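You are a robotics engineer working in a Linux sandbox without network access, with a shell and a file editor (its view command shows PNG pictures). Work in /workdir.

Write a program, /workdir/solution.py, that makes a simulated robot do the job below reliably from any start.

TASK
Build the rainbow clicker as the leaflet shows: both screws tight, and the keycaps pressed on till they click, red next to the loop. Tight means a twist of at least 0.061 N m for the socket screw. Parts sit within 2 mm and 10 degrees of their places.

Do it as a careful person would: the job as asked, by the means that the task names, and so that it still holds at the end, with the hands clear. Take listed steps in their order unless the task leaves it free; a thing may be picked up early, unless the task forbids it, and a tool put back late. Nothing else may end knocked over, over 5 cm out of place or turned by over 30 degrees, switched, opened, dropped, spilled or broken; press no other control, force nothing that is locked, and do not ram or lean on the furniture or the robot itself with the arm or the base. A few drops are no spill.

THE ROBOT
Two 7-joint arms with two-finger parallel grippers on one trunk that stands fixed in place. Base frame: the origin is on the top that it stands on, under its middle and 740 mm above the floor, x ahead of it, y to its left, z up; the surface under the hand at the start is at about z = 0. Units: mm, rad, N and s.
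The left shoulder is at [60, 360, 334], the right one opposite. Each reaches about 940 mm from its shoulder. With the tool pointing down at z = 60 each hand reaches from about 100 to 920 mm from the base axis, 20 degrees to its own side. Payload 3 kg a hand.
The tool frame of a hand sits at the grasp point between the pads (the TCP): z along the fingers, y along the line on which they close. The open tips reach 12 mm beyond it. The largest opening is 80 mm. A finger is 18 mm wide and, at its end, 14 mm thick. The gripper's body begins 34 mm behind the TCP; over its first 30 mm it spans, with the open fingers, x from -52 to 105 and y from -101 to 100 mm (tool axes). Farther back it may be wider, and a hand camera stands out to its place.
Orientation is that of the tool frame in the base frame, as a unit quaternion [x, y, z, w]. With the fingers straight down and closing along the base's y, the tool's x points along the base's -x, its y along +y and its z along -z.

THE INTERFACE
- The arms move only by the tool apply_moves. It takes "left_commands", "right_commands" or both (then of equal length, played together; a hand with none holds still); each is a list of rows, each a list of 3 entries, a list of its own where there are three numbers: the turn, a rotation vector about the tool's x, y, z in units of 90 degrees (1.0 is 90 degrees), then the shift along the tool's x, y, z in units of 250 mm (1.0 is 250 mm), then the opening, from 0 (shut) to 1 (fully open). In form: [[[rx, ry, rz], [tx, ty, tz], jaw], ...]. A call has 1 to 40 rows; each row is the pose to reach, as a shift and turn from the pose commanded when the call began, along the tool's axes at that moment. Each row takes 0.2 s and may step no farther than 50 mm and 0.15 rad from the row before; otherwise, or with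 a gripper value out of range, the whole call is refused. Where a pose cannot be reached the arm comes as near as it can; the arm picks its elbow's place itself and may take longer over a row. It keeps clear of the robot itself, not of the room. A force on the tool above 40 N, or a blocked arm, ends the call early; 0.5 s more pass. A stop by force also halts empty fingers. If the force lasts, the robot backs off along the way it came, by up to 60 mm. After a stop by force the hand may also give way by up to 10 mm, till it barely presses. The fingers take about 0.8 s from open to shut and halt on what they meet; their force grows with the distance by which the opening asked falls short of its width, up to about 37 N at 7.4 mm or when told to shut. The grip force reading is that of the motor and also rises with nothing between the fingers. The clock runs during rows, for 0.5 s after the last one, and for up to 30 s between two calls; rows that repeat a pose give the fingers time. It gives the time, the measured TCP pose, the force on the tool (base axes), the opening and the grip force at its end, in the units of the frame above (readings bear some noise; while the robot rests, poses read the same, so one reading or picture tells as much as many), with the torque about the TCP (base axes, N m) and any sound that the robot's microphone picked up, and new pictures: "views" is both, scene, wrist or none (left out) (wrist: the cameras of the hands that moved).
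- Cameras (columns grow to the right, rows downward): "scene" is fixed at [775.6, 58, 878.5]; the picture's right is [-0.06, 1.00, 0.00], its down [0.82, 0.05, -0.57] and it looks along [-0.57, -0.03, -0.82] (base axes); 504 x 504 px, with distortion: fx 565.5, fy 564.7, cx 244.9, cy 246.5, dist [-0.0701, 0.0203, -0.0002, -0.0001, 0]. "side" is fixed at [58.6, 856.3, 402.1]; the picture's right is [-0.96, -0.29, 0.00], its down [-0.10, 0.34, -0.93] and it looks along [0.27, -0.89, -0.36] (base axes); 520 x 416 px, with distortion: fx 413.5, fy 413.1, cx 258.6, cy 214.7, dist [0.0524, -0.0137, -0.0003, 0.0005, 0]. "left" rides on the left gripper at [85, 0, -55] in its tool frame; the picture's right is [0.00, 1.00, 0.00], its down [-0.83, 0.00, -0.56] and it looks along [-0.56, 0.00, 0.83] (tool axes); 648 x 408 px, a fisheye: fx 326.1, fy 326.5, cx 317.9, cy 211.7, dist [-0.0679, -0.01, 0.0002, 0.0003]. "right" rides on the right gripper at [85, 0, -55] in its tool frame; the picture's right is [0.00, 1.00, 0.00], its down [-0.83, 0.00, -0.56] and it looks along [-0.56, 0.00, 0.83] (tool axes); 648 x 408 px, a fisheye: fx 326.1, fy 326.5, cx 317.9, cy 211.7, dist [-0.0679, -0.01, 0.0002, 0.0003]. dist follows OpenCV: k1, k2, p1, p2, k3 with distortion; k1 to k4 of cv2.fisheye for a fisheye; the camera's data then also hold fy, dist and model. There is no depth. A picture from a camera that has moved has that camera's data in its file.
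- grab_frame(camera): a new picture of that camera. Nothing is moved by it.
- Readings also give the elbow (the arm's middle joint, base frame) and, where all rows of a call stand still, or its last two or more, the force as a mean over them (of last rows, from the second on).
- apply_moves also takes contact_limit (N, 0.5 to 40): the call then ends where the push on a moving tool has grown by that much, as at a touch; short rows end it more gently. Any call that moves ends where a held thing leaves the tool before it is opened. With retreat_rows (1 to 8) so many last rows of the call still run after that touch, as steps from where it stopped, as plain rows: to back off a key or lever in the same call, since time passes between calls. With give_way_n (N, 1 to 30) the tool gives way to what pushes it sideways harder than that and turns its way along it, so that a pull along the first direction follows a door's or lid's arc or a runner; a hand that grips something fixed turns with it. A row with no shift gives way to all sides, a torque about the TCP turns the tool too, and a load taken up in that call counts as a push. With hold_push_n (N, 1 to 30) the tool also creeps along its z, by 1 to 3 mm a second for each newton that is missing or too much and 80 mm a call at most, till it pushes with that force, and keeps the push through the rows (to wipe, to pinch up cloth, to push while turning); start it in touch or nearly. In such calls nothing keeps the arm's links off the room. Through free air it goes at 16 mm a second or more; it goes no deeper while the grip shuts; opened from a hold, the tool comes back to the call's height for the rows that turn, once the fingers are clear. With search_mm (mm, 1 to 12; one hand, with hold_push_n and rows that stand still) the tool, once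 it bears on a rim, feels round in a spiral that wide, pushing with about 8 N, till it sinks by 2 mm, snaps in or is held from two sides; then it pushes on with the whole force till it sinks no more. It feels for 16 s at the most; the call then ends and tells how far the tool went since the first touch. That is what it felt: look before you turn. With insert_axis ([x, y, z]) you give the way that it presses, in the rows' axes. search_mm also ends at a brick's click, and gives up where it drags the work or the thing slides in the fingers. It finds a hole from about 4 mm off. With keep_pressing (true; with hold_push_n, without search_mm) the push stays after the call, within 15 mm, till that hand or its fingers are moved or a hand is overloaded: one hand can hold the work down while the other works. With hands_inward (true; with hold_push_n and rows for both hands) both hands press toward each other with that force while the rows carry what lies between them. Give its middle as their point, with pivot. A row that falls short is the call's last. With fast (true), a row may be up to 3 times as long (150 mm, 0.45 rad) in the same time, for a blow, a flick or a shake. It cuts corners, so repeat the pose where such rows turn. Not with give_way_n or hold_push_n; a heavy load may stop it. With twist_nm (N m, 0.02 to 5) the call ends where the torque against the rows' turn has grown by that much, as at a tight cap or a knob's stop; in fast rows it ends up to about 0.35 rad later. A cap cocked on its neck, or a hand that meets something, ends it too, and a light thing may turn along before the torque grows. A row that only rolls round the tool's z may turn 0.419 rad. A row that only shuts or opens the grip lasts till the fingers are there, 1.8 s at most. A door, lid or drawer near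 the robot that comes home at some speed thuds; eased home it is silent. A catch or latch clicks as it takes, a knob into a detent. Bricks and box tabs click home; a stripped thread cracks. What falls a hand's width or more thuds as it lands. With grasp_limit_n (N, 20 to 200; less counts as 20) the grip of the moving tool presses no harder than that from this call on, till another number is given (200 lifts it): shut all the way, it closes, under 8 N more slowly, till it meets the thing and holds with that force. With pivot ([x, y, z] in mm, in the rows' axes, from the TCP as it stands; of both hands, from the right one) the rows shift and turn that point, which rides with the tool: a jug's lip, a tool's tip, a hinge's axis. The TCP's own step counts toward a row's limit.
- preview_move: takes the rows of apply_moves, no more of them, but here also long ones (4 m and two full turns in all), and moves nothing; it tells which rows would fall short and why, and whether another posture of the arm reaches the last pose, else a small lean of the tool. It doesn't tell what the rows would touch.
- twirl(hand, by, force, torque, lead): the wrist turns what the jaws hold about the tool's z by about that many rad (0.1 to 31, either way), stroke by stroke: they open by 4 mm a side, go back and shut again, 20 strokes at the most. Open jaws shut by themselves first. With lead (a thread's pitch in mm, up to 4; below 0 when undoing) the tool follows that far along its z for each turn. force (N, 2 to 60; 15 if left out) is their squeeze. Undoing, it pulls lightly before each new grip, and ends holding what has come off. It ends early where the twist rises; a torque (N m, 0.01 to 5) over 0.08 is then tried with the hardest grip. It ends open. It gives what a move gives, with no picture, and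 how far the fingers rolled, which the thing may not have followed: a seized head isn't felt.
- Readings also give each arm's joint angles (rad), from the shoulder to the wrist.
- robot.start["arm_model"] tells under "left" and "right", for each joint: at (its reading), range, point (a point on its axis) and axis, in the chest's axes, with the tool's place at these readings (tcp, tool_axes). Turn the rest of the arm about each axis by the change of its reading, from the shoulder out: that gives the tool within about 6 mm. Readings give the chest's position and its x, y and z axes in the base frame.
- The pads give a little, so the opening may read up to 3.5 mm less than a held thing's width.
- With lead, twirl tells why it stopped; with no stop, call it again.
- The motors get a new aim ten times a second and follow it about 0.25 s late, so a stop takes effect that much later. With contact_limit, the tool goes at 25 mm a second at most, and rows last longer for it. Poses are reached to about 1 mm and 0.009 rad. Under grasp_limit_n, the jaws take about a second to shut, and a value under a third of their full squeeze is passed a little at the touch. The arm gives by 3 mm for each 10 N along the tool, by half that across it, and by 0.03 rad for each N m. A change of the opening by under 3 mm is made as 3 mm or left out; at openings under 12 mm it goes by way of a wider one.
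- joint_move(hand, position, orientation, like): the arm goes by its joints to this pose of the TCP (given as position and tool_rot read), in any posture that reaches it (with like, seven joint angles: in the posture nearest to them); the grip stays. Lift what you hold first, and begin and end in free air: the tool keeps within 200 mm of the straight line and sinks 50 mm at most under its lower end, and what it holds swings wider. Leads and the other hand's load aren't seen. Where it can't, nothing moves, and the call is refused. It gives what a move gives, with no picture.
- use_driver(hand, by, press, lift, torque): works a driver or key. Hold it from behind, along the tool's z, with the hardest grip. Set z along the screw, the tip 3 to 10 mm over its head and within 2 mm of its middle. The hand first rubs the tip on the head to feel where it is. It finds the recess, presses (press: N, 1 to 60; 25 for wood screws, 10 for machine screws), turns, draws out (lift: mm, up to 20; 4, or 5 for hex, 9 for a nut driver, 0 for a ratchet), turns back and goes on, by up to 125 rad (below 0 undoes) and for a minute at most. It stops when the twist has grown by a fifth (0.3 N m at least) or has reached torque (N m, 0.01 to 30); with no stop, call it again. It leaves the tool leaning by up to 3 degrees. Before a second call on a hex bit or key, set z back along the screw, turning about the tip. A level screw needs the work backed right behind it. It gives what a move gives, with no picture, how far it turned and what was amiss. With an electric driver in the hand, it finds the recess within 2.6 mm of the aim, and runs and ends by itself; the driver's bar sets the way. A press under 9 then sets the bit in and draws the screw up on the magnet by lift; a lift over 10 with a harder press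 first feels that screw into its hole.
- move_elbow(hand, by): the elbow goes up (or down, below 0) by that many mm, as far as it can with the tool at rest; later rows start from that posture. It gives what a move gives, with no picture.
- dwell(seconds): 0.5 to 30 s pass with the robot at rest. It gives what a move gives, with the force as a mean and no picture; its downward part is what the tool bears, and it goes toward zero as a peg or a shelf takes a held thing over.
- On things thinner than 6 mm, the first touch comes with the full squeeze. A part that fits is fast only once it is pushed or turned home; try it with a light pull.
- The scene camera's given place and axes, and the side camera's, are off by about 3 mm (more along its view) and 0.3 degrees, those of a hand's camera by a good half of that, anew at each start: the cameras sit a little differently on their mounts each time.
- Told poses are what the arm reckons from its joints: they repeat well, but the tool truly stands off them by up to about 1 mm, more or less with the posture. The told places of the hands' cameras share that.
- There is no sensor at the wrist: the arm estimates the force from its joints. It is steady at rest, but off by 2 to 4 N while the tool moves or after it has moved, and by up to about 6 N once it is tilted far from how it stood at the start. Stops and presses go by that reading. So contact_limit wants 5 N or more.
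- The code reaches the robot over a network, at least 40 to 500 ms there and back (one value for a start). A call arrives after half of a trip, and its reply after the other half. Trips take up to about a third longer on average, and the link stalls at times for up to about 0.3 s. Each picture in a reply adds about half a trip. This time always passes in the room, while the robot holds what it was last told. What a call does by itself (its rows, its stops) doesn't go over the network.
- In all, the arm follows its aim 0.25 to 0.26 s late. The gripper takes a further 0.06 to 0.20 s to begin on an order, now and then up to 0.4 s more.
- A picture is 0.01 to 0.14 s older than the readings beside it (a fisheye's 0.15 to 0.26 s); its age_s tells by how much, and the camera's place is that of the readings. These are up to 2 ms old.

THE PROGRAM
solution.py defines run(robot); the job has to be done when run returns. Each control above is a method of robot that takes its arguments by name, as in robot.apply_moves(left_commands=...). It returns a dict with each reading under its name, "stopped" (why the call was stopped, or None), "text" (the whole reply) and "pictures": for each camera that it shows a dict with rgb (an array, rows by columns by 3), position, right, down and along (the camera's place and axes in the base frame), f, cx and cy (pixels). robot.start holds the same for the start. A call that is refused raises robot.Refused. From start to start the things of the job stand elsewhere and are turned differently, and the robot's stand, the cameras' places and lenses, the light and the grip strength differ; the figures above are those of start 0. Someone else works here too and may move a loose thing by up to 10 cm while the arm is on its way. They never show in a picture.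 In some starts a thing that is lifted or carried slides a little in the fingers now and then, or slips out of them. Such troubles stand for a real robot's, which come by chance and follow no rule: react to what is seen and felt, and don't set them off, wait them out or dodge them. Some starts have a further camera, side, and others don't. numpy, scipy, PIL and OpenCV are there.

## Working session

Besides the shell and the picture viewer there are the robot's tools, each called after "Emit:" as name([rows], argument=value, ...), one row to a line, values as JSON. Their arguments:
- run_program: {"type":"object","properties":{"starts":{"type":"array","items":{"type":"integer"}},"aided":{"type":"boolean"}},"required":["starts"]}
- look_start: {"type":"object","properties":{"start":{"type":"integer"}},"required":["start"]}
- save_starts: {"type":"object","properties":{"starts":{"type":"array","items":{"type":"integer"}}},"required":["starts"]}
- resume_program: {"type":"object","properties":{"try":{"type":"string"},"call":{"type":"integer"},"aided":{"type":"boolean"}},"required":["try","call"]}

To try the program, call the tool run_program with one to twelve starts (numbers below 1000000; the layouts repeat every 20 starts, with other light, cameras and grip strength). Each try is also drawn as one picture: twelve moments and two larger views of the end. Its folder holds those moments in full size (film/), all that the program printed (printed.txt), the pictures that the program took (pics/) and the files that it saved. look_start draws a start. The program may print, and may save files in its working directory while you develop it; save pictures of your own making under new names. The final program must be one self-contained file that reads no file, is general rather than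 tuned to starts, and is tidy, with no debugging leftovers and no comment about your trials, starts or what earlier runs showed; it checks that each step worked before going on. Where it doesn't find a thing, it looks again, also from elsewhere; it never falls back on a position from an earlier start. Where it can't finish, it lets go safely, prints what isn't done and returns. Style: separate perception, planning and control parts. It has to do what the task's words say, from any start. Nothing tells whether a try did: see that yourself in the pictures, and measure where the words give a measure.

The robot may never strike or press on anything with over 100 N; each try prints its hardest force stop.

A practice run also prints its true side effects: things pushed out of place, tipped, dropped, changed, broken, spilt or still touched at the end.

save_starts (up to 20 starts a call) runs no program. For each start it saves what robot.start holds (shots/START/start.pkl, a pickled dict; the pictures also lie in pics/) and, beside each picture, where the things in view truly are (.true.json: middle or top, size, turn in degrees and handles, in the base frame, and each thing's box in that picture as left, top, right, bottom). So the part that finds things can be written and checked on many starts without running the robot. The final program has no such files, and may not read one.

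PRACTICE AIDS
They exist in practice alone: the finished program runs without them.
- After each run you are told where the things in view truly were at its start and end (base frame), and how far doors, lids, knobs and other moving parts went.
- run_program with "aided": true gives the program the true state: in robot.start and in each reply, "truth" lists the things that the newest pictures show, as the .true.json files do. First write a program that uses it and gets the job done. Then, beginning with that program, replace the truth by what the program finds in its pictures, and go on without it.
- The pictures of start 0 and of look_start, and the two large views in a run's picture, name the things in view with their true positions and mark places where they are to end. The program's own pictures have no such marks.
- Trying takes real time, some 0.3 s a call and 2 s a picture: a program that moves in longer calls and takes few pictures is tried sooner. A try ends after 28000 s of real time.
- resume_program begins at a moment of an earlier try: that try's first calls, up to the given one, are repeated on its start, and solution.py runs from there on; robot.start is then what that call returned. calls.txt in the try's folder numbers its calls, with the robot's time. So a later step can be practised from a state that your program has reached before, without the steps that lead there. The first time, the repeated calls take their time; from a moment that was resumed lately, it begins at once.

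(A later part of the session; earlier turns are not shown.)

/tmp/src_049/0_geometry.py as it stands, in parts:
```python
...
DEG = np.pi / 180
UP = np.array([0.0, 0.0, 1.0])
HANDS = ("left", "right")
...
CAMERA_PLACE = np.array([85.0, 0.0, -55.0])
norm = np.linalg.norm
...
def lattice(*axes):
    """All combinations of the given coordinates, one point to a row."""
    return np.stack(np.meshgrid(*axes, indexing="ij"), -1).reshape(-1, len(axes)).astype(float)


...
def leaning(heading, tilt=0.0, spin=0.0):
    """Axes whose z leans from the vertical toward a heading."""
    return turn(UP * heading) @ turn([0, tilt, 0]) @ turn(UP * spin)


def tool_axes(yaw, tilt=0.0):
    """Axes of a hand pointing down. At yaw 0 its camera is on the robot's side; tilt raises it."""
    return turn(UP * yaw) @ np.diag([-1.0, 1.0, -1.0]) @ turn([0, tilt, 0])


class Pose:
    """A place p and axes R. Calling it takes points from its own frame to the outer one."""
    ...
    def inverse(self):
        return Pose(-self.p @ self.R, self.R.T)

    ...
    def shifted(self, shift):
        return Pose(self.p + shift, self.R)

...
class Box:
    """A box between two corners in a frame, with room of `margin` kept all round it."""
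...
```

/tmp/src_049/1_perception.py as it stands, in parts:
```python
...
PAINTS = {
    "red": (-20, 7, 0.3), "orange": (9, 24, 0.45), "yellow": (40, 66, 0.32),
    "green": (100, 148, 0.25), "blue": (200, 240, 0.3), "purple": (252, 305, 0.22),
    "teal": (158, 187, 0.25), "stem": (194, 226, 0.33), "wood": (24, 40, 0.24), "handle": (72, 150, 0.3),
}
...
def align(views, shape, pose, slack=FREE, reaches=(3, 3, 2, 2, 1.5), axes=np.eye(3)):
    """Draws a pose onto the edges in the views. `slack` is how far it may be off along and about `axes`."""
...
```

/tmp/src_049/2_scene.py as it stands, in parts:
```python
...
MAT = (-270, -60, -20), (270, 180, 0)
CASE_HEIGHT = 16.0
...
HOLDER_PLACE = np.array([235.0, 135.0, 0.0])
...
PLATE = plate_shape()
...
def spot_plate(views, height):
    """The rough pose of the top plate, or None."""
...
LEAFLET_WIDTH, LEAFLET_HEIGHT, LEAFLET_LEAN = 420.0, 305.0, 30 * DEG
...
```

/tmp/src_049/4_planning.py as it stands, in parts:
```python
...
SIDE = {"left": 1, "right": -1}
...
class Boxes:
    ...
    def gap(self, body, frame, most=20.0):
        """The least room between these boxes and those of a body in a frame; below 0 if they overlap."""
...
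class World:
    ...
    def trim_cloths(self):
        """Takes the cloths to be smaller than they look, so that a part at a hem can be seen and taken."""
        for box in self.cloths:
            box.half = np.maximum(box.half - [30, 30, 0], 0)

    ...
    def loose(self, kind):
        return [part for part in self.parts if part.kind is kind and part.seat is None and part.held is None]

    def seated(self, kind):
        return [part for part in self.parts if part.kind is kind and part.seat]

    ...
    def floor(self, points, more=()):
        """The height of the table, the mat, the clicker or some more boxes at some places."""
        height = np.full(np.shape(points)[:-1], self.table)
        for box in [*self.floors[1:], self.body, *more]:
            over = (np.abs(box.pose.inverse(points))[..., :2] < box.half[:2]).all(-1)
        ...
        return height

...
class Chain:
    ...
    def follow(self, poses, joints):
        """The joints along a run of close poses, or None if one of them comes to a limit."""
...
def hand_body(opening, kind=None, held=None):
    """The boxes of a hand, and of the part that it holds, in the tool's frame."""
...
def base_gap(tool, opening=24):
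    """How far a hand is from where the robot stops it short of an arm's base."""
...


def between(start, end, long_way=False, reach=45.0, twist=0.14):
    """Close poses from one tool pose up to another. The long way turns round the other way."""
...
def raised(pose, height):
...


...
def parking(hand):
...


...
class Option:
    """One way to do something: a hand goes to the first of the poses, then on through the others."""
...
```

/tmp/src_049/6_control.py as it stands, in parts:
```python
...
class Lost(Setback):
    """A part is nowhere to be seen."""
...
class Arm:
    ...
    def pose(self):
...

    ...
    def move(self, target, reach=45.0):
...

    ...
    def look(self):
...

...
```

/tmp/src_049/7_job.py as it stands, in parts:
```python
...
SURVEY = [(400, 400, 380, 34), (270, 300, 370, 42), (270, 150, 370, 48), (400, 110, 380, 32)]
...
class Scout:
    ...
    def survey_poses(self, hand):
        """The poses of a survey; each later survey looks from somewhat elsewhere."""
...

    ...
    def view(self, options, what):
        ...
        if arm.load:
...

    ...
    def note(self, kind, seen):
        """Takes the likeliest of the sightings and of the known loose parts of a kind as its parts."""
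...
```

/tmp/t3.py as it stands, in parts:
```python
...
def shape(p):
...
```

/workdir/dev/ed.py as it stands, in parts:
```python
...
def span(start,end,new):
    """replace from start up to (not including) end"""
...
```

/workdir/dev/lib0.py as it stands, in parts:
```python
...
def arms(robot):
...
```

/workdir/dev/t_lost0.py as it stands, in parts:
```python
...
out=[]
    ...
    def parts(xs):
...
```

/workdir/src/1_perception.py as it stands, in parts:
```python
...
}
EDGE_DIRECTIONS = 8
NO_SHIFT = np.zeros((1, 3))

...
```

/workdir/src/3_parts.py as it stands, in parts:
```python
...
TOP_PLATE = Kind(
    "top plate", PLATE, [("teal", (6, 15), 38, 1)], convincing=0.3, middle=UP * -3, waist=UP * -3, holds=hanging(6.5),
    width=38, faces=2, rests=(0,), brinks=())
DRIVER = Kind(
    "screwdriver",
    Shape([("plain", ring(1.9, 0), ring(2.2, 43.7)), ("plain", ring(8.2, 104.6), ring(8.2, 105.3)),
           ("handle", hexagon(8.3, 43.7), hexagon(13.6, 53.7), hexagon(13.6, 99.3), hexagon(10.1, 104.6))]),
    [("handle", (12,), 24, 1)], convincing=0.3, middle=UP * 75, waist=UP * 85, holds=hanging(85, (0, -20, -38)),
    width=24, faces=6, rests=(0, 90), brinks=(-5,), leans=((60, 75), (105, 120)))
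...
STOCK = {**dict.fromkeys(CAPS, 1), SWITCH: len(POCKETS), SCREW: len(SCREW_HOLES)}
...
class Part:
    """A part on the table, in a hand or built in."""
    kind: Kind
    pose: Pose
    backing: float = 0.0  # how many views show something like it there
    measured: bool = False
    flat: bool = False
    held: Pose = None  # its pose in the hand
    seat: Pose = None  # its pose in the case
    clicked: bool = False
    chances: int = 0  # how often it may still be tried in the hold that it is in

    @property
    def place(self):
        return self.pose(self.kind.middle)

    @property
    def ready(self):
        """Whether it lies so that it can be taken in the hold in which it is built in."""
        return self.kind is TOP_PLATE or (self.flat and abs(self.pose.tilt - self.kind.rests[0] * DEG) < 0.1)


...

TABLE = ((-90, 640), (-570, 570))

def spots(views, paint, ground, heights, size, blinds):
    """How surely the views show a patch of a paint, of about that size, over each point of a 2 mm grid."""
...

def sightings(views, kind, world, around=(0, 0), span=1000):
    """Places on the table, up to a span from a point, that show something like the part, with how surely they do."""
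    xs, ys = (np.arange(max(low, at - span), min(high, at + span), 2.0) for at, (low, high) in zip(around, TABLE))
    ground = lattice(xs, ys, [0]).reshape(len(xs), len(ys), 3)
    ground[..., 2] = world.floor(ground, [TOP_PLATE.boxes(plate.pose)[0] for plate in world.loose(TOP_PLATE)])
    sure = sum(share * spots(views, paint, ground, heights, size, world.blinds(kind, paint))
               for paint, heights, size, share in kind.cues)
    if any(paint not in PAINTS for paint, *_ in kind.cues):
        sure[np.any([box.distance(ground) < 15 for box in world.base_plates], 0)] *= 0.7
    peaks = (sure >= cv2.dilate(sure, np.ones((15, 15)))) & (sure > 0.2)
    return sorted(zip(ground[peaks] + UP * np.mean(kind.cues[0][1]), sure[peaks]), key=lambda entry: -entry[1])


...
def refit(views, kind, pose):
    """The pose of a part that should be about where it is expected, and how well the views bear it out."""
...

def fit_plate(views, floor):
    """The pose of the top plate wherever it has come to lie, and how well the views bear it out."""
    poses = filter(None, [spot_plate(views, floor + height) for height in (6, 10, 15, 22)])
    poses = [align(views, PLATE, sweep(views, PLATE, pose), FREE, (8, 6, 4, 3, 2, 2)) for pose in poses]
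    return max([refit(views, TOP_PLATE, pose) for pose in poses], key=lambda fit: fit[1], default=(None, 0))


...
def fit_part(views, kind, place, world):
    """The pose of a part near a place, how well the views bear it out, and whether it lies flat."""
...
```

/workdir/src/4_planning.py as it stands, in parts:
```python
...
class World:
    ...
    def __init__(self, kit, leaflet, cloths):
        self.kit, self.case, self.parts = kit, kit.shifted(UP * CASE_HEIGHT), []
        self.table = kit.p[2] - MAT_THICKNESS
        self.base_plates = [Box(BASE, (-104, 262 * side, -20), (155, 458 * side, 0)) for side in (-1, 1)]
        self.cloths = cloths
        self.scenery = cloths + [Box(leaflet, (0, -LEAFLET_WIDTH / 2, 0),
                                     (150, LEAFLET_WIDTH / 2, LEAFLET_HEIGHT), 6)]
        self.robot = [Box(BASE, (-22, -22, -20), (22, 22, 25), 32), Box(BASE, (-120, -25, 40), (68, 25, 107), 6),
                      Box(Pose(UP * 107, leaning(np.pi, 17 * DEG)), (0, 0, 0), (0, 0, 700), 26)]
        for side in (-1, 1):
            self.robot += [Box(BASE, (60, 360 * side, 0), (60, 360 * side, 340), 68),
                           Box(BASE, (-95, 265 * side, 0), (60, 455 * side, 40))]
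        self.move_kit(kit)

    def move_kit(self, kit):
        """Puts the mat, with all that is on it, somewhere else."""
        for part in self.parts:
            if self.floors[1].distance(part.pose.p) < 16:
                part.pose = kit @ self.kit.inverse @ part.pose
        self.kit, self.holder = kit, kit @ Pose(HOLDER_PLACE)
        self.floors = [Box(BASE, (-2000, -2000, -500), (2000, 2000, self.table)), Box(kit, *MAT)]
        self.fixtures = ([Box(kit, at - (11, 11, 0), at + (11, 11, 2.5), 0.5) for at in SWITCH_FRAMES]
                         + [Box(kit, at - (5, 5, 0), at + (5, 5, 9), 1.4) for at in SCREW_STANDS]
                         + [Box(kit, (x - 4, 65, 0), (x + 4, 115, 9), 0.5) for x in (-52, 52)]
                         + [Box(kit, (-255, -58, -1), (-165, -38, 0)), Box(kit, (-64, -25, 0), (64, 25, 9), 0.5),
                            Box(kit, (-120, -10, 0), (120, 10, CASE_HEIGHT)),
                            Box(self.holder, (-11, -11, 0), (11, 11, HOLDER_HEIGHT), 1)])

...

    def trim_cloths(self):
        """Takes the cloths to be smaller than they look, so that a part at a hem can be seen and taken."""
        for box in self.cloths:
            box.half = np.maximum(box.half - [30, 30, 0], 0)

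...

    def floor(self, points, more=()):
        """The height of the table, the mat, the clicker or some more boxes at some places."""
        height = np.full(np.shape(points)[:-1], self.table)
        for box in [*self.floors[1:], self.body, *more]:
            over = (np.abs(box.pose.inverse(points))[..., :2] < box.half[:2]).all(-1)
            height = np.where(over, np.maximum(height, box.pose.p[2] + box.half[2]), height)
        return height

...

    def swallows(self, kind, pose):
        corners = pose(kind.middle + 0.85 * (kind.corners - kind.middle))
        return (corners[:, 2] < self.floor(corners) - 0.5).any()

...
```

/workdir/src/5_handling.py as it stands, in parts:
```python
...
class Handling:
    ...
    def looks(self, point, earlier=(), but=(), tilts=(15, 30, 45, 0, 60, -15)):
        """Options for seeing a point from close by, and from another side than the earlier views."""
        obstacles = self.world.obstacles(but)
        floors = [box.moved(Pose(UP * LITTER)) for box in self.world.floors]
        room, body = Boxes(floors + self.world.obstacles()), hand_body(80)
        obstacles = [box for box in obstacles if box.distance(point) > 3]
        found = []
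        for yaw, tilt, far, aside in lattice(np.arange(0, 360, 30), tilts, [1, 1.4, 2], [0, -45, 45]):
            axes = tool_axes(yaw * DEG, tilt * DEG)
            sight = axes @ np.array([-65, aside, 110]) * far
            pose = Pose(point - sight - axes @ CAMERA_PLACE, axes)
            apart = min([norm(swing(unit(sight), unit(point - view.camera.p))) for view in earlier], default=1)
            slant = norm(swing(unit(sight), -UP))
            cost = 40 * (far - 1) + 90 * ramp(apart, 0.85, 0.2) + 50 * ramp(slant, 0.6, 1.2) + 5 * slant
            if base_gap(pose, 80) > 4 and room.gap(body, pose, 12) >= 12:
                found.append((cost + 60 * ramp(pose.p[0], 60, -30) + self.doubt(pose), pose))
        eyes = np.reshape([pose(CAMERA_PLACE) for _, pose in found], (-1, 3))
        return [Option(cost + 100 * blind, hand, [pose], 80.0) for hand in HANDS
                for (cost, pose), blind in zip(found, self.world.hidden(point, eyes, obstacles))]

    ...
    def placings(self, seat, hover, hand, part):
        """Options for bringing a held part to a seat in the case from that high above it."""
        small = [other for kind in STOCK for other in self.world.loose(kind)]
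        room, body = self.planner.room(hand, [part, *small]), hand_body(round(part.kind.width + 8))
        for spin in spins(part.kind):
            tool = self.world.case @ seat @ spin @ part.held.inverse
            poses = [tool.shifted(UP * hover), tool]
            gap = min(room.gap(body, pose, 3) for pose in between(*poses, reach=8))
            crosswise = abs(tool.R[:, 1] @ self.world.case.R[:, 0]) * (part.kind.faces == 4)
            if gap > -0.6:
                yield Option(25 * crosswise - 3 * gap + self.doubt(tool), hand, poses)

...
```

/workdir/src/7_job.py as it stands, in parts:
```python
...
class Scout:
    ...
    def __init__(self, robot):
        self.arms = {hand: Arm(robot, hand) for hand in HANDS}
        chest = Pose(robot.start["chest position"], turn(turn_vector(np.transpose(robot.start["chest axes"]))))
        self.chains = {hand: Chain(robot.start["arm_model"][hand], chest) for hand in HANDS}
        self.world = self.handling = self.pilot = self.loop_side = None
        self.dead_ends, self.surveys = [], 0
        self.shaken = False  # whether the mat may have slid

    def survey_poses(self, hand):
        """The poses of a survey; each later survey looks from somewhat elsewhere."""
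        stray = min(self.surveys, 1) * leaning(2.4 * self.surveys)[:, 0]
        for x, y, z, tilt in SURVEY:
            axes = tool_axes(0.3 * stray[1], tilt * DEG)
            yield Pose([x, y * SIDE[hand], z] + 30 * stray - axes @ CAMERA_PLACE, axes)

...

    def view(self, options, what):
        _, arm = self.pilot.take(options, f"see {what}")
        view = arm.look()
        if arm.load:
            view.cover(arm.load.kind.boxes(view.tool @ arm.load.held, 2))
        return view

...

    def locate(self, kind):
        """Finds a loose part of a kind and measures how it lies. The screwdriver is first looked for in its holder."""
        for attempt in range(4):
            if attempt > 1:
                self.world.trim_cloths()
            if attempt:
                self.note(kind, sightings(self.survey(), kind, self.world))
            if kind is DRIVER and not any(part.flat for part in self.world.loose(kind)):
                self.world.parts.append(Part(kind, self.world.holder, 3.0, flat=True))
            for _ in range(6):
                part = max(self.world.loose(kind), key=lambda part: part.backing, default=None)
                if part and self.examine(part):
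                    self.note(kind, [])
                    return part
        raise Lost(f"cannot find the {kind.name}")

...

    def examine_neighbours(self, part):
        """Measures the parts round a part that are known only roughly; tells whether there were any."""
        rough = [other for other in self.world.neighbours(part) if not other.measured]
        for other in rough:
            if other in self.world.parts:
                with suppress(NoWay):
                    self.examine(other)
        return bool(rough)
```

```bash
cd /workdir && cat dev/hooks.py dev/chaos.py dev/off.py dev/t_lost.py dev/ed.py dev/sm.py dev/g.sh dev/t.sh build.sh
```

```text
# ---- practice hooks
import pickle, time, sys, traceback
np.set_printoptions(precision=2, suppress=True, linewidth=200)
_log = open('log.txt', 'w'); _S = dict(t=0., n=0, truth=None, t0=time.time(), job=None)
def log(*a): print(f"{_S['t']:6.1f}", *[round(float(x), 2) if isinstance(x, (float, np.floating)) else x for x in a], file=_log, flush=True)
def P(p): return f"{p.p.round(2)} y{p.yaw/DEG:.1f} t{p.tilt/DEG:.1f}" if p else None
def hook(cls, name):
    def deco(f):
        g = getattr(cls, name) if cls else globals()[name]
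        w = lambda *a, **k: f(g, *a, **k)
        setattr(cls, name, w) if cls else globals().__setitem__(name, w)
    return deco
@hook(Arm, 'play')
def _(f, s, *a, **k):
    r = f(s, *a, **k); _S['t'] = s.reply['time_s']
    if (r and 'torque' not in r) or s.reply.get('heard'): log('   STOP' if r else '   HEARD', s.hand, r and r.split('hand): ')[-1].split('; the comm')[0], s.reply.get('heard'), s.reading('contact_force'), s.width)
    return r
@hook(Arm, 'look')
def _(f, s):
    if _S['t'] - _S.get('begun', 1e9) > 900: raise TimeoutError
    v = f(s); v.n = _S['n']; _S['n'] += 1; v.truth = _S['truth'] = s.reply.get('truth'); w = _S['job'].world
    pickle.dump(dict(pic=v.picture, hand=s.hand, p=s.pose.p, R=s.pose.R, width=s.width, mount=s.mount, gains=s.gains, truth=v.truth, t=_S['t'],
                     kit=w and (w.kit.p, w.kit.R), case=w and (w.case.p, w.case.R), q=s.joints, held=s.load and (s.load.kind.name, s.load.held.p, s.load.held.R)), open(f'v{v.n:03d}.pkl', 'wb'))
    return v
@hook(Arm, 'can_pass')
def _(f, s, poses):
    g = s.robot.preview_move; box = []
    class Spy:
        Refused = s.robot.Refused
        def preview_move(_, **k):
            try: box.append(g(**k))
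            except Exception as e: box.append(dict(text=repr(e))); raise
            return box[-1]
    real = s.robot; s.robot = Spy()
    try: r = f(s, poses)
    finally: s.robot = real
    if not r: log('   preview no', s.hand, P(poses[-1]), len(poses[::-(len(poses) // 20 + 1)]), box[-1]['text'].split('(', 1)[-1][:90].replace('\n', ' ').replace('the arm would meet the ', ''))
    return r
@hook(Pilot, 'assume')
def _(f, s, arm, q):
    q0 = arm.joints; r = f(s, arm, q); _S['t'] = arm.reply['time_s']
    if not r or np.abs(arm.joints - q).max() > 0.2: log('   POSTURE', arm.hand, r, q0, q, arm.joints)
    return r
@hook(Pilot, 'change_posture')
def _(f, s, o, q):
    t = _S['t']; r = f(s, o, q)
    if _S['t'] > t + 1: log('   change', r, f"{_S['t'] - t:.0f}s")
    return r
@hook(Pilot, 'take')
def _(f, s, options, what, *x):
    t = time.process_time(); o, a = f(s, options, what, *x); t = time.process_time() - t
    if not what.startswith(('see the kit', 'park', 'see the table')) or t > 3: log('  take', what, o.hand, f'c{o.cost:.0f}', P(o.poses[-1]), a.joints.round(1), f'cpu{t:.1f}')
    return o, a
@hook(Scout, '__init__')
def _(f, s, robot): f(s, robot); _S['job'] = s
_old = Setback.__init__
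def _new(s, *a): _old(s, *a); log('SETBACK', *a, f"v{_S['n']-1}")
Setback.__init__ = _new
def T(kind, place):
    nm = {'switch': 'key switch', 'screw': 'socket screw', 'screwdriver': 'hex screwdriver', 'top plate': 'top plate'}.get(kind.name, 'keycap')
    ts = [t for t in _S['truth'] or [] if t['name'] == nm]
    if not ts: return ''
    t = min(ts, key=lambda t: norm(place - t['centre'])); return f"TRUE {(t['centre'] - place).round(1)} y{t['yaw']} t{t['tilt']}"
def C(kind, pose): return pose(UP * (kind.corners[:, 2].max() + kind.corners[:, 2].min()) / 2)
@hook(None, 'fit_part')
def _(f, views, kind, place, world):
    r = f(views, kind, place, world); log('  fit', kind.name, [v.n for v in views], P(r[0]), f's{r[1]:.2f}', r[2], T(kind, C(kind, r[0]))); return r
@hook(Scout, 'learn_table')
def _(f, s):
    f(s); log('kit', P(s.world.kit), ' '.join(f'{p.kind.name[:3]}{p.place[:2].round()}{p.backing:.2f}' for p in s.world.parts))
_last = {}
@hook(None, 'align')
def _(f, views, shape, pose, *a, **k):
    r = f(views, shape, pose, *a, **k); fr = sys._getframe(2).f_code.co_name
    fr = sys._getframe(3).f_code.co_name if fr == 'refit' else fr
    if fr not in ('fit_part', 'examine', '<listcomp>', 'fit_plate', 'fit_driver', 'fit_case', 'best_near'):
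        kind = next((k for k in [SWITCH, SCREW, TOP_PLATE, DRIVER] + CAPS if k.shape is shape), None)
        log('   ', fr, f'v{views[-1].n}', 'd', ((r.p - pose.p) @ views[-1].tool.levelled().R), (pose.twist_to(r)[3:] / DEG).round(1), f'ag{agreement(views, shape, r)[0]:.2f} es{edge_share(views, shape, r):.2f}', T(kind, C(kind, r)) if kind else '')
        pickle.dump((views[-1].n, fr, shape.solids, shape.marks, shape.pitch, r.p, r.R), open('fits.pkl', 'ab'))
    return r
@hook(None, 'fit_driver')
def _(f, v, e):
    r = f(v, e); log('    fit_driver', f'v{v.n}', r and ((r.p - e.p) @ v.tool.levelled().R, (e.twist_to(r)[3:] / DEG).round(1), T(DRIVER, C(DRIVER, r)))); return r
@hook(Arm, 'press')
def _(f, s, depth):
    z = s.pose.p[2]; r = f(s, depth); log('    press', depth, 'went', z - s.pose.p[2], 'to', s.pose.p[2] - _S['job'].world.kit.p[2], s.reading('contact_force'), s.width); return r
@hook(Arm, 'grip')
def _(f, s, o):
    f(s, o)
    if o == 0: log('    grip', s.width, s.reading('contact_force'), s.reading('finger_force'))
KINDS = {k.name: k for k in [SWITCH, SCREW, TOP_PLATE, DRIVER] + CAPS}
def enc(x):
    if isinstance(x, Kind): return ('K', x.name)
    if isinstance(x, (Pose, Box, Part, World)): return ('O', type(x).__name__, {k: enc(v) for k, v in vars(x).items()})
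    return [enc(v) for v in x] if isinstance(x, list) else x
def dec(x):
    if isinstance(x, tuple) and x[0] == 'K': return KINDS[x[1]]
    if isinstance(x, tuple) and x[0] == 'O': o = object.__new__(globals()[x[1]]); vars(o).update({k: dec(v) for k, v in x[2].items()}); return o
    return [dec(v) for v in x] if isinstance(x, list) else x
@hook(Job, 'attempt')
def _(f, s, step, **k):
    n = _S['step'] = _S.get('step', -1) + 1; arg = getattr(step, 'args', [''])[-1]
    _S['t'] = max(a.reply['time_s'] for a in s.arms.values())
    log('STEP', n, getattr(step, 'func', step).__name__, getattr(arg, 'name', arg), f"real {time.time() - _S['t0']:.0f}")
    if s.world: pickle.dump(dict(step=n, t=_S['t'], world=enc(s.world), loop=s.loop_side, active=s.pilot.active, arms={h: (a.mount, a.gains, a.opening, bool(a.load)) for h, a in s.arms.items()}), open(f's{n}.pkl', 'wb'))
    _S['begun'] = _S['t']
    try: return f(s, step, **k)
    except Exception as e:
        log('GIVEUP', repr(e)); _S['begun'] = 1e9; _S['bad'] = _S.get('bad', 0) + 1; print('GIVEUP', n)
        if not isinstance(e, (Setback, TimeoutError)): log(traceback.format_exc())
        if _S['bad'] > 2: raise SystemExit
        for _ in range(3):
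            with suppress(Setback):
                s.recover(None)
                if s.loaded: s.put_down(s.loaded)
                break
RESUME = None
@hook(Job, 'steps')
def _(f, s):
    steps = list(f(s))
    if RESUME:
        d = pickle.loads(RESUME[0]); s.world = dec(d['world']); s.loop_side = d['loop']; s.surveys = 1; _S['step'] = d['step'] - 1
        pl = Planner(s.chains, s.world); s.handling, s.pilot = Handling(pl), Pilot(s.arms, pl, d['active'])
        for h, (m, g, o, l) in d['arms'].items():
            a = s.arms[h]; a.mount, a.gains, a.opening = m, g, o; a.load = next(p for p in s.world.parts if p.held) if l else None
        steps = steps[d['step']:RESUME[1]]
    return steps
@hook(None, 'run')
def _(f, robot):
    try: f(robot)
    except BaseException as e: log(traceback.format_exc()); print('CRASH', repr(e)[:150])
@hook(Scout, 'feel_case')
def _(f, s, hand):
    r = f(s, hand); log('  felt', hand, r, 'case z', s.world.case.p[2]); return r
@hook(None, 'loop_side')
def _(f, views, case):
    log('  loop', [round(edge_share(views, LOOP, case @ Pose([111 * side, 0, 0])), 2) for side in (-1, 1)]); return f(views, case)
@hook(Arm, 'spin')
def _(f, s, tip, angles, **k):
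    c = _S['job'].world.case; a = c.inverse(s.pose(tip)); F = s.reading('contact_force'); y = s.pose; t = s.reading('torque')[2]
    r = f(s, tip, angles, **k)
    if 'twist_nm' in k: log('    spin', a.round(1), F[2], '->', c.inverse(s.pose(tip)).round(1), s.reading('contact_force').round(), 'tw', t, s.reading('torque')[2], 'by', s.turned_from(y), 'STOP' * r)
    return r
@hook(Job, 'measure_tip')
def _(f, s, arm, *a):
    h = arm.load.held; f(s, arm, *a); log('    tip', h.p, '->', arm.load.held.p)
@hook(Arm, 'raise_elbow')
def _(f, s):
    q = s.joints; f(s); log('   elbow', q, s.joints)
@hook(Arm, 'press_till_click')
def _(f, s):
    f(s); log('    click', s.clicked, 'at', s.pose.p[2] - _S['job'].world.kit.p[2])
@hook(Arm, 'feel_round')
def _(f, s):
    p = s.pose.p; f(s); log('    feel_round', s.pose.p - p, s.reading('contact_force'))
@hook(None, 'screw_shows')
def _(f, v, c, seat):
    r = f(v, c, seat); log('    screw_shows', f'v{v.n}', r, T(SCREW, c(seat.p + UP * 8.4))); return r
@hook(None, 'fit_case')
def _(f, views, shape, e, **k):
    r = f(views, shape, e, **k); log('    fit_case', f'v{views[-1].n}', r and (e.twist_to(r)[[0, 1, 5]] / [1, 1, DEG]), r and f'ag{agreement(views, shape, r)[0]:.2f} es{edge_share(views, shape, r):.2f}')
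    if r: pickle.dump((views[-1].n, 'measure_case', shape.solids, shape.marks, shape.pitch, r.p, r.R), open('fits.pkl', 'ab'))
    return r
# practice only: lets parts fall on the way
_C = dict(rng=None, left=None, done={})
CHAOS = {'top plate': (1, 1), 'screwdriver': (0.7, 1), 'switch': (0.15, 1), 'screw': (0.25, 1), 'cap': (0.15, 1)}
@hook(Handler, 'pick')
def _(f, s, part, option, arm):
    if _C['rng'] is None: _C['rng'] = np.random.default_rng(int(abs(part.place.sum()) * 1000))
    k = part.kind.name if part.kind.name in CHAOS else 'cap'; p, most = CHAOS[k]
    _C['left'] = int(_C['rng'].integers(4, {'top plate': 9, 'screwdriver': 22}.get(k, 14))) if _C['done'].get(k, 0) < most and _C['rng'].random() < p else None
    _C['k'] = k
    return f(s, part, option, arm)
@hook(Arm, 'run')
def _(f, s, poses, **k):
    if not s.load or _C['left'] is None or 'contact_limit' in k: return f(s, poses, **k)
    n = _C['left']
    if n > len(poses): _C['left'] -= len(poses); return f(s, poses, **k)
    _C['left'] = None; _C['done'][_C['k']] = _C['done'].get(_C['k'], 0) + 1
    o = s.pose.inverse; steps = [o @ p for p in poses[:n + 1]]; rows = s.rows(steps + steps[-1:] * 3)
    for r in rows[f'{s.hand}_commands'][max(0, n - 2):]: r[2] = min(1, (s.width + 8) / 80)
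    s.reply = s.robot.apply_moves(**rows); _S['t'] = s.reply['time_s']
    log('CHAOS', s.load.kind.name, P(s.pose), s.reply.get('heard'))
    raise Bump('CHAOS')
exec(open('/workdir/dev/dv.py').read())
sys.path.insert(0,'/workdir/dev')
from census import census
def chains(s=0):
    st=pickle.load(open(f'/workdir/shots/{s}/start.pkl','rb'))
    chest=Pose(st["chest position"],turn(turn_vector(np.transpose(st["chest axes"]))))
    return {h:Chain(st["arm_model"][h],chest) for h in HANDS}
KINDS={k.name:k for k in [SWITCH,SCREW,TOP_PLATE,DRIVER]+CAPS}
def dec(x):
    if isinstance(x,tuple) and x[0]=='K': return KINDS[x[1]]
    if isinstance(x,tuple) and x[0]=='O': o=object.__new__(globals()[x[1]]); vars(o).update({k:dec(v) for k,v in x[2].items()}); return o
    return [dec(v) for v in x] if isinstance(x,list) else x
def P(p): return f"{p.p.round()} y{p.yaw/DEG:.0f} t{p.tilt/DEG:.0f}" if p else None
def synth(s):
    T=census()[s];by=lambda n:[t for t in T if n in t['name']]
    d=by('top plate')[0];kit=Pose([*d['centre'][:2],d['centre'][2]+3],leaning(d['yaw']*DEG))@Pose(-PLATE_REST);tb=kit.p[2]-8
    L=by('leaflet');lf=Pose([*kit([0,270,0])[:2],tb],leaning(0,LEAFLET_LEAN))
    if L:
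        R=leaning(wrap(L[0]['yaw']*DEG,np.pi/2),LEAFLET_LEAN);lf=Pose(np.array(L[0]['centre'])-R[:,2]*152,R)
    cl=[Box(Pose([*t['centre'][:2],0]),(-90,-90,tb),(90,90,70),3) for t in by('shirt')][:2]
    w=World(kit,lf,cl);w.parts=[Part(TOP_PLATE,kit@Pose(PLATE_REST),measured=True,flat=True),Part(DRIVER,w.holder,measured=True,flat=True)]
    for nm,ks in(('key switch',[SWITCH]*6),('socket screw',[SCREW]*2),('keycap',CAPS)):
        for t,k in zip(by(nm),ks):
            c=np.array(t['centre']);mid=UP*(k.corners[:,2].max()/2);best=[]
            for h in np.arange(0,360,90 if t['tilt'] in(0,80,100,123,92) else 15):
                R=leaning((t['yaw']+h)*DEG,t['tilt']*DEG,-h*DEG);p=Pose(c-R@mid,R)
                best.append((min(0,Boxes(w.floors+w.fixtures).gap(Boxes(k.boxes(BASE)),p)+1.5),-h,p))
            p=max(best,key=lambda b:b[:2])[2];flat=min(abs(t['tilt']-r) for r in k.rests)<2
            if flat: p=k.standing(p,w.floor(c))
            w.parts.append(Part(k,p,1,True,flat))
    return w,Handling(Planner(chains(s),w))
exec(open('/workdir/dev/off.py').read())
L=pickle.load(open('/tmp/lost.pkl','rb'))
keep={('037_start34',87),('048_start67',99),('049_start100',59),('049_start100',77),('049_start100',286),('049_start106',60),('049_start106',74),('049_start108',56),('049_start109',84),('049_start109',103),('049_start110',168),('049_start115',56),('049_start115',72)}
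def maps(views,kind,w,blinds):
    xs,ys=(np.arange(lo,hi,2.0) for lo,hi in TABLE);g=lattice(xs,ys,[0]).reshape(len(xs),len(ys),3)
    g[...,2]=w.floor(g,[TOP_PLATE.boxes(p.pose)[0] for p in w.loose(TOP_PLATE)])
    return g,sum(sh*spots(views,p,g,h,s,blinds(p)) for p,h,s,sh in kind.cues)
ims=[]
for d,n,nm,c,t in L:
    if (d[5:],n) not in keep: continue
    kind=SWITCH if 'switch' in nm else SCREW
    V=[ld(d,k) for k in range(n,n+8)];tt=V[0].d['t']
    S=max((pickle.load(open(f,'rb')) for f in glob.glob(d+'/s*.pkl')),key=lambda s:(s['t']<=tt)*s['t']);w=dec(S['world'])
    B=[ld(d,k) for k in range(8)]
    for v in B: v.correct(*S['arms'][v.hand][:2])
    def lean(p):
        bl=w.blinds(kind,p);pl=[q.pose for q in w.loose(TOP_PLATE)]
        return [Box(b.pose,-b.half,b.half,-4 if b is w.scenery[-1] else b.margin) for b in bl if b not in w.scenery[:-1] and not(pl and b.half[0]>100 and b.half[2]<4)]
    res=[]
    for bl in (lambda p:w.blinds(kind,p),lean):
        g,a=maps(V,kind,w,bl);_,b=maps(B,kind,w,bl);near=norm((g-c)[...,:2],axis=2)<14
        for m in (a,a-cv2.dilate(b,np.ones((5,5)))):
            pk=(m>=cv2.dilate(m,np.ones((15,15))))&~near
            res.append(f'{m[near].max():.2f}/{m[pk].max():.2f}#{(m[pk]>m[near].max()).sum():<3}')
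    print(d[5:],n,nm,c,*res,g[pk][m[pk].argmax()][:2])
    im=np.dstack([np.clip(m*800,0,255)]*3).astype(np.uint8);cv2.circle(im,(int((c[1]+570)/2),int((c[0]+90)/2)),12,(255,0,0));ims.append(im)
mont(ims[:12],3)
import glob
def rep(old,new,count=1):
    hits=[f for f in glob.glob('/workdir/src/*.py') if old in open(f).read()]
    assert len(hits)==1,(len(hits),old[:80])
    s=open(hits[0]).read();assert count==0 or s.count(old)==count,(s.count(old),old[:80]);open(hits[0],'w').write(s.replace(old,new))
def span(start,end,new):
    """replace from start up to (not including) end"""
    hits=[f for f in glob.glob('/workdir/src/*.py') if start in open(f).read()]
    assert len(hits)==1,(len(hits),start)
    s=open(hits[0]).read();assert s.count(start)==1,start;a=s.index(start);b=s.index(end,a+len(start)) if end else len(s);open(hits[0],'w').write(s[:a]+new+s[b:])
# summary of runs: sm.py 023
import sys,glob,re
for d in sorted(glob.glob(f'/workdir/runs/{sys.argv[1]}*'),key=lambda d:int(d.split('start')[1])):
    out=[];
    for l in open(d+'/log.txt'):
        w=l.split()
        if len(w)>2 and w[1]=='STEP': out.append(f'|{w[2]}'+(f'@{float(w[0]):.0f}' if w[2] in('1','7','10','13','19') else ''))
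        elif 'SETBACK' in l and 'way to take' not in l:
            m=l.split('SETBACK')[1].strip();m=re.sub(r'the \w+ arm was stopped: stopped in row \d+ \(\w+ hand\): ','',m);m=re.sub(r'\(the readings.*?\)|; the commanded.*one|the force on the tool passed its limit|the ','',m);(out.append(f'[{m}]') if not any(o.startswith('['+m.rsplit(' v',1)[0]) for o in out[max([i for i,o in enumerate(out) if o[0]=='|']+[0]):]) else out.append('+'))
        elif 'take get at' in l: out.append('g')
        elif 'GIVEUP' in l: out.append('GIVEUP')
        elif 'Error' in l: out.append(l.strip()[:100])
    print(d.split('_')[1],''.join(out))
#!/bin/bash
# g.sh run_start pattern before after [count] [width]
grep -m${5:-1} -B${3:-3} -A${4:-1} -- "$2" /workdir/runs/${1%%:*}_start${1##*:}/log.txt | sed -E 's/ +/ /g; s/\[ /[/g; s/ \]/]/g' | cut -c1-${6:-190}
#!/bin/bash
# t.sh run:start from to [width]
awk -v a=$2 -v b=$3 '{t=$1+0; if(t>m)m=t} m>=a && m<=b' /workdir/runs/${1%%:*}_start${1##*:}/log.txt | sed -E 's/ +/ /g; s/\[ /[/g; s/ \]/]/g; s/ tw .* by//; s/array//g; s/ cpu[0-2]\..//; s/ the / /g' | cut -c1-${4:-130}
#!/bin/bash
# usage: build.sh [extra dev files]
cd /workdir; cat src/*.py "$@" > solution.py; python -m py_compile solution.py && wc -l solution.py
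```

```bash
cd /workdir && cat > /tmp/e1.py <<'EOF'
import sys; sys.path.insert(0,'dev'); from ed import *
# 1 make_room
span('    def trim_cloths(self):','    @property\n    def surface', '''    def make_room(self, place):
        """Draws the boxes round the cloths, which are generous, back from a place where a part is seen to lie."""
        for box in self.cloths:
            local = box.pose.inverse(place)[:2]
            overlaps = box.half[:2] + 15 - np.abs(local)
            axis = overlaps.argmin()
            cut = np.clip(overlaps[axis], 0, box.half[axis]) / 2 * np.eye(3)[axis]
            box.pose, box.half = box.pose @ Pose(-np.sign(local[axis]) * cut), box.half - cut

    @property
    def drift(self):
        """How far the mat's middle or the screwdriver's holder is from where it first was."""
        points = [np.mean(MAT, 0), HOLDER_PLACE]
        return norm(self.kit(points) - self.first_kit(points), axis=1).max()

''')
rep('''        self.kit, self.case, self.parts = kit, kit.shifted(UP * CASE_HEIGHT), []
''','''        self.kit, self.first_kit, self.case, self.parts = kit, kit, kit.shifted(UP * CASE_HEIGHT), []
''')
rep('''        self.cloths = cloths
        self.scenery = cloths + [Box(leaflet, (0, -LEAFLET_WIDTH / 2, 0),
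                                     (150, LEAFLET_WIDTH / 2, LEAFLET_HEIGHT), 6)]
''','''        stand = (0, -LEAFLET_WIDTH / 2, 0), (150, LEAFLET_WIDTH / 2, LEAFLET_HEIGHT)
        self.cloths, self.sheet, self.scenery = cloths, Box(leaflet, *stand, -4), cloths + [Box(leaflet, *stand, 6)]
''')
span('    def floor(self, points, more=()):','    def swallows', '''    def floor(self, points):
        """The height of the table, the mat, the clicker or the loose top plate at some places."""
        height = np.full(np.shape(points)[:-1], self.table)
        plates = [TOP_PLATE.boxes(plate.pose)[0] for plate in self.loose(TOP_PLATE) if plate.measured]
        for box in [*self.floors[1:], self.body, *plates]:
            over = (np.abs(box.pose.inverse(points))[..., :2] < box.half[:2]).all(-1)
            height = np.where(over, np.maximum(height, box.pose.p[2] + box.half[2]), height)
        return height

    def blinds(self, kind, paint, tight=False):
        """Boxes round the known things that could be taken for a part by this paint; if tight, none round the cloths."""
        boxes = self.robot + ([self.sheet] if tight else self.scenery)
        if paint not in PAINTS:
            boxes += self.fixtures + ([] if self.surface else [self.body])
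        alike = next((group for group in LOOKALIKES if paint in group), [paint])
        for part in self.parts:
            if part.held is None and (part.seat or (part.kind is not kind and part.kind.width > kind.width)):
                solids = zip(part.kind.boxes(part.pose, 1 if part.measured else 3), part.kind.shape.solids)
                boxes += [box for box, (own, _) in solids if own in alike or (paint not in PAINTS and own != "teal")]
        return boxes

''')
rep('''EDGE_DIRECTIONS = 8
''','''LOOKALIKES = (("stem", "blue"), ("green", "handle"))
EDGE_DIRECTIONS = 8
''')
EOF
python /tmp/e1.py; grep -n "floor(" src/*.py | cut -c1-170; cat dev/dv.py | head -40; ls /tmp/lost.pkl; ls runs | tail -30 | tr '\n' ' '; du -sh runs; df -h /workdir | tail -1
```

```text
src/3_parts.py:157:    ground[..., 2] = world.floor(ground, [TOP_PLATE.boxes(plate.pose)[0] for plate in world.loose(TOP_PLATE)])
src/3_parts.py:279:        return *fit_plate(views, world.floor(place)), True
src/3_parts.py:282:    for tilt, floor in lattice(kind.rests, np.unique(world.floor(place + ring(10, 0)))):
src/4_planning.py:120:    def floor(self, points):
src/4_planning.py:143:        return (corners[:, 2] < self.floor(corners) - 0.5).any()
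src/4_planning.py:147:        return abs(self.floor(pose(kind.middle)) - floor) < 0.1 and not self.swallows(kind, pose)
src/4_planning.py:158:        heights = self.floor(place + ring(16, 0))
src/5_handling.py:167:            level = self.world.floor(raked) == self.world.floor(part.place)
src/5_handling.py:208:        places[:, 2] = self.world.floor(places)
src/5_handling.py:211:        level = np.ptp(self.world.floor(places[:, None] + ring(min(radius, 40) + 16, 0)), axis=1) < 0.1
src/8_steps.py:64:        if self.world.floor(part.place) > self.world.table and norm(from_base(part.place)) < 102:
src/8_steps.py:91:            part.pose = part.pose.shifted(UP * np.clip(arm.lowest - self.world.floor(part.place), -1.5, 1.5))
src/8_steps.py:174:            part.pose = part.kind.standing(part.pose, self.world.floor(part.place))
import glob,pickle,sys,time
exec(compile(''.join(open(f).read() for f in sorted(glob.glob('/workdir/src/*.py'))),'sol','exec'))
np.set_printoptions(precision=2,suppress=True,linewidth=170)
def old(f):
    d=pickle.load(open(f,'rb'));v=View(d['pic'],d['hand'],Pose(d['p'],d['R']),d['width']);v.d=d;return v
def save(im,f='/workdir/pics/a.png'): im=np.clip(im,0,255).astype(np.uint8);cv2.imwrite(f,np.ascontiguousarray(im[...,::-1]) if im.ndim==3 else im)
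def mont(ims,c):
    ims=list(ims)+[ims[0]*0]*(-len(ims)%c);save(np.vstack([np.hstack(ims[i:i+c]) for i in range(0,len(ims),c)]))
def drawbox(im,v,b,col=(255,0,0)):
    P=b.points()
    for i in range(8):
        for k in (1,2,4):
            if not i&k: cv2.polylines(im,[np.int32(v.project(np.linspace(P[i],P[i|k],12)))],False,col)
def crop(v,c,items=(),r=18,n=240,text='',gain=True):
    uv=v.project(c);h=r*v.scale(c);k=n/(2*h);M=np.float32([[k,0,n/2-k*uv[0]],[0,k,n/2-k*uv[1]]])
    im=cv2.warpAffine(v.rgb,M,(n,n),flags=cv2.INTER_CUBIC)
    if gain: im=im*min(3,200/np.percentile(im,97))
    im=np.clip(im,0,255).astype(np.uint8)
    for sh,p in items:
        for _,_,px,_ in sh.lines(v,p,sh.hulls(v,p)):
            for q in px: cv2.circle(im,tuple(np.int32(np.round((q-uv)*k+n/2))),1,(255,0,255),-1)
    cv2.putText(im,text,(2,12),0,.42,(255,255,0));return im
def ld(d,n):
    x=pickle.load(open(f'{d}/v{n:03d}.pkl','rb'));v=View(x['pic'],x['hand'],Pose(x['p'],x['R']),x['width']);v.correct(x['mount'],x['gains']);v.d=x;v.n=n;return v
def wld(d,n):
    x=ld(d,n).d;kit=Pose(*x['kit']);cal={}
    for f in sorted(glob.glob(d+'/v*.pkl'))[::-1]:
        y=pickle.load(open(f,'rb'));cal.setdefault(y['hand'],(y['mount'],y['gains']))
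        if len(cal)==2:break
    V=[ld(d,k) for k in range(2*len(SURVEY))]
    for v in V:v.correct(*cal[v.hand])
    return World(kit,find_leaflet(V,kit),find_cloths(V,kit)),V
MID={'switch':9.3,'screw':8.5}
/tmp/lost.pkl
045_start52 046_start53 047_start52 047_start53 047_start62 047_start64 047_start65 047_start67 047_start71 047_start72 047_start73 047_start77 047_start78 047_start96 048_start52 048_start65 048_start67 048_start78 049_start100 049_start101 049_start102 049_start103 049_start104 049_start106 049_start108 049_start109 049_start110 049_start114 049_start115 049_start73 16G	runs
/dev/vda        252G   18G   64G  22% /
```

```bash
cd /workdir && cat > /tmp/e2.py <<'EOF'
import sys; sys.path.insert(0,'dev'); from ed import *
rep('''        for part in self.parts:
            if part.held is None and (part.seat or (part.kind is not kind and part.kind.width > kind.width)):
                solids = zip(part.kind.boxes(part.pose, 1 if part.measured else 3), part.kind.shape.solids)
                boxes += [box for box, (own, _) in solids if own in alike or (paint not in PAINTS and own != "teal")]
''','''        for part in self.parts:
            if part.held or (part.kind is TOP_PLATE and (tight or part.seat)):
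                continue
            if part.seat or (part.kind is not kind and (part.kind.width > kind.width or kind is DRIVER)):
                solids = zip(part.kind.boxes(part.pose, 1 if part.measured else 3), part.kind.shape.solids)
                boxes += [box for box, (own, _) in solids if own in alike or paint not in PAINTS]
''')
rep('''                         + [Box(kit, (-255, -58, -1), (-165, -38, 0)), Box(kit, (-64, -25, 0), (64, 25, 9), 0.5),
                            Box(kit, (-120, -10, 0), (120, 10, CASE_HEIGHT)),
''','''                         + [Box(kit, (x - 8, -10, 0), (x + 8, 10, CASE_HEIGHT)) for x in (-112, 112)]
                         + [Box(kit, (-255, -58, -1), (-165, -38, 0)), Box(kit, (-64, -25, 0), (64, 25, 9), 0.5),
''')
rep('TABLE = ((-90, 640), (-570, 570))','TABLE = ((-50, 640), (-570, 570))')
span('def sightings(','    if any(paint not in PAINTS for paint', '''def sightings(views, kind, world, around=(0, 0), span=1000, before=()):
    """Places on the table, up to a span from a point, that show something like the part, with how surely they do.

    Given the same views from before, only what is new in them counts.
    """
    def evidence(pictures):
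        return sum(share * spots(pictures, paint, ground, heights, size, world.blinds(kind, paint, bool(before)))
                   for paint, heights, size, share in kind.cues)

    xs, ys = (np.arange(max(low, at - span), min(high, at + span), 2.0) for at, (low, high) in zip(around, TABLE))
    ground = lattice(xs, ys, [0]).reshape(len(xs), len(ys), 3)
    ground[..., 2] = world.floor(ground)
    sure = 1.5 * (evidence(views) - cv2.dilate(evidence(before), np.ones((5, 5)))) if before else evidence(views)
''')
span('def fit_plate(views, floor):','    poses = [align(views, PLATE, sweep', '''def fit_plate(views, table):
    """The pose of the top plate wherever it has come to lie, and how well the views bear it out."""
    poses = filter(None, [spot_plate(views, table + height) for height in (6, 14, 18, 23, 30)])
''')
rep('fit_plate(views, world.floor(place)), True','fit_plate(views, world.table), True')
rep('''            if base_gap(pose, 80) > 4 and room.gap(body, pose, 12) >= 12:''','''            if pose.p[0] > -40 and base_gap(pose, 80) > 4 and room.gap(body, pose, 12) >= 12:''')
rep('''        small = [other for kind in STOCK for other in self.world.loose(kind)]
        room, body = self.planner.room(hand, [part, *small]), hand_body(round(part.kind.width + 8))''',
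'''        loose = [other for kind in [part.kind, *STOCK] for other in self.world.loose(kind)]
        room, body = self.planner.room(hand, [part, *loose]), hand_body(round(part.kind.width + 8))''')
# scouting
rep('''        self.dead_ends, self.surveys = [], 0
''','''        self.first_views, self.dead_ends, self.surveys = [], [], 0
''')
span('    def survey_poses(self, hand):','    def view(self', '''    def survey_poses(self, hand, stray=False):
        """The poses of a survey. Stray ones look from somewhat elsewhere each time."""
        aside = stray * leaning(2.4 * self.surveys)[:, 0]
        for x, y, z, tilt in SURVEY:
            axes = tool_axes(0.3 * aside[1], tilt * DEG)
            yield Pose([x, y * SIDE[hand], z] + 30 * aside - axes @ CAMERA_PLACE, axes)

    def first_survey(self):
        for arm in self.arms.values():
            above = raised(arm.pose, 345)
            arm.follow([between(arm.pose, above), between(above, parking(arm.hand))])
        self.first_views = []
        for hand in ("left", "right"):
            for pose in self.survey_poses(hand, self.surveys > 0):
                self.arms[hand].move(pose)
                self.first_views.append(self.arms[hand].look())
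            if hand == "left":
                self.arms[hand].move(parking(hand))
        self.surveys += 1
        return list(self.first_views)

    def survey(self, stray):
        views = []
        for hand in sorted(HANDS, key=lambda hand: hand != self.pilot.active):
            for pose in self.survey_poses(hand, stray):
                with suppress(NoWay):
                    views.append(self.view([Option(0, hand, [pose], 80.0)], "the table"))
        self.surveys += 1
        return views

''')
span('    def locate(self, kind):','    def examine_neighbours', '''    def leads(self, kind):
        """Sightings to follow up in turn: none beyond those noted, then those of fresh surveys, new things first."""
        yield []
        for stray in (False, True, True):
            views = self.survey(stray)
            yield sightings(views, kind, self.world, before=self.first_views)
            yield sightings(views, kind, self.world)

    def locate(self, kind):
        """Finds a loose part of a kind and measures how it lies. The screwdriver is first looked for in its holder."""
        if kind is DRIVER and not any(part.flat for part in self.world.loose(kind)):
            self.world.parts.append(Part(kind, self.world.holder, 3.0, flat=True))
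        for seen in self.leads(kind):
            if seen:
                self.note(kind, seen)
            for _ in range(4 if seen else 6):
                part = max(self.world.loose(kind), key=lambda part: part.backing, default=None)
                if part and self.examine(part):
                    self.note(kind, [])
                    return part
        raise Lost(f"cannot find the {kind.name}")

    def examine(self, part):
        """Looks at a part from close by. If it is not there, notes what is to be seen round about."""
        kind, place, near, views, seen = part.kind, part.place, [part.place], [], []
        while len(views) < 4:
            views.append(self.view(self.handling.looks(place, views, [part]), f"the {kind.name}"))
            if len(views) < (2 if kind.faces else 3):
                continue
            (pose, score), flat = refit(views, kind, part.pose) if part.flat else (None, 0), True
            if score > kind.convincing:
                break
            seen = sightings(views[-2:], kind, self.world, place, 140)
            near = [at for at, _ in seen if norm((at - place)[:2]) < 30] or near
            pose, score, flat = fit_part(views, kind, min(near, key=lambda at: norm(at - place)), self.world)
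            if score < kind.convincing / 2 or (flat and score > kind.convincing + 0.1):
                break
        known = self.world.seated(kind) + [other for other in self.world.loose(kind) if other.measured]
        if score > kind.convincing and all(other is part or norm(pose(kind.middle) - other.place) > 6 for other in known):
            part.backing = part.backing if part.measured else max(part.backing, 1.0)
            part.pose, part.flat, part.measured = pose, flat, True
            self.world.make_room(part.place)
            return True
        self.dead_ends.append((kind, place))
        self.world.parts.remove(part)
        self.note(kind, [(at, 0.8 * backing) for at, backing in seen if backing > 0.35])
        return False

''')
EOF
python /tmp/e2.py; cat dev/t_lost0.py | head -30
```

```text
import glob,pickle,numpy as np
out=[]
for d in sorted(glob.glob('runs/0*_start*')):
    if int(d[5:8])<37 or not glob.glob(d+'/s1.pkl'): continue
    X=[]
    for f in sorted(glob.glob(d+'/v*.pkl')):
        x=pickle.load(open(f,'rb'));x['cz']=x['pic']['position'][2];del x['pic'];X.append(x)
    if not X[0]['truth']: continue
    def parts(xs):
        r={}
        for x in xs:
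            for t in x['truth']:
                if t['name'] in('key switch','socket screw','keycap'): r[t['name'],tuple(np.round(np.array(t['centre'])/4))]=(t['name'],np.array(t['centre']),t['tilt'])
        return list(r.values())
    first=parts(X[:8]);n=16;seen=[]
    while n<len(X)-8:
        if all(x['cz']>360 for x in X[n:n+8]):
            kp,kR=X[n]['kit']
            for nm,c,t in parts(X[n:n+8]):
                l=(c-kp)@kR
                if abs(l[0])<104 and abs(l[1])<4 and t<5: continue
                if any(nm==m and np.linalg.norm(c-e)<10 for m,e,_ in first): continue
                if sum(np.linalg.norm(c-e)<5 for e in seen)<2: out.append((d,n,nm,c,t));seen.append(c);print(out[-1])
            n+=8
        else: n+=1
pickle.dump(out,open('/tmp/lost.pkl','wb'))
```

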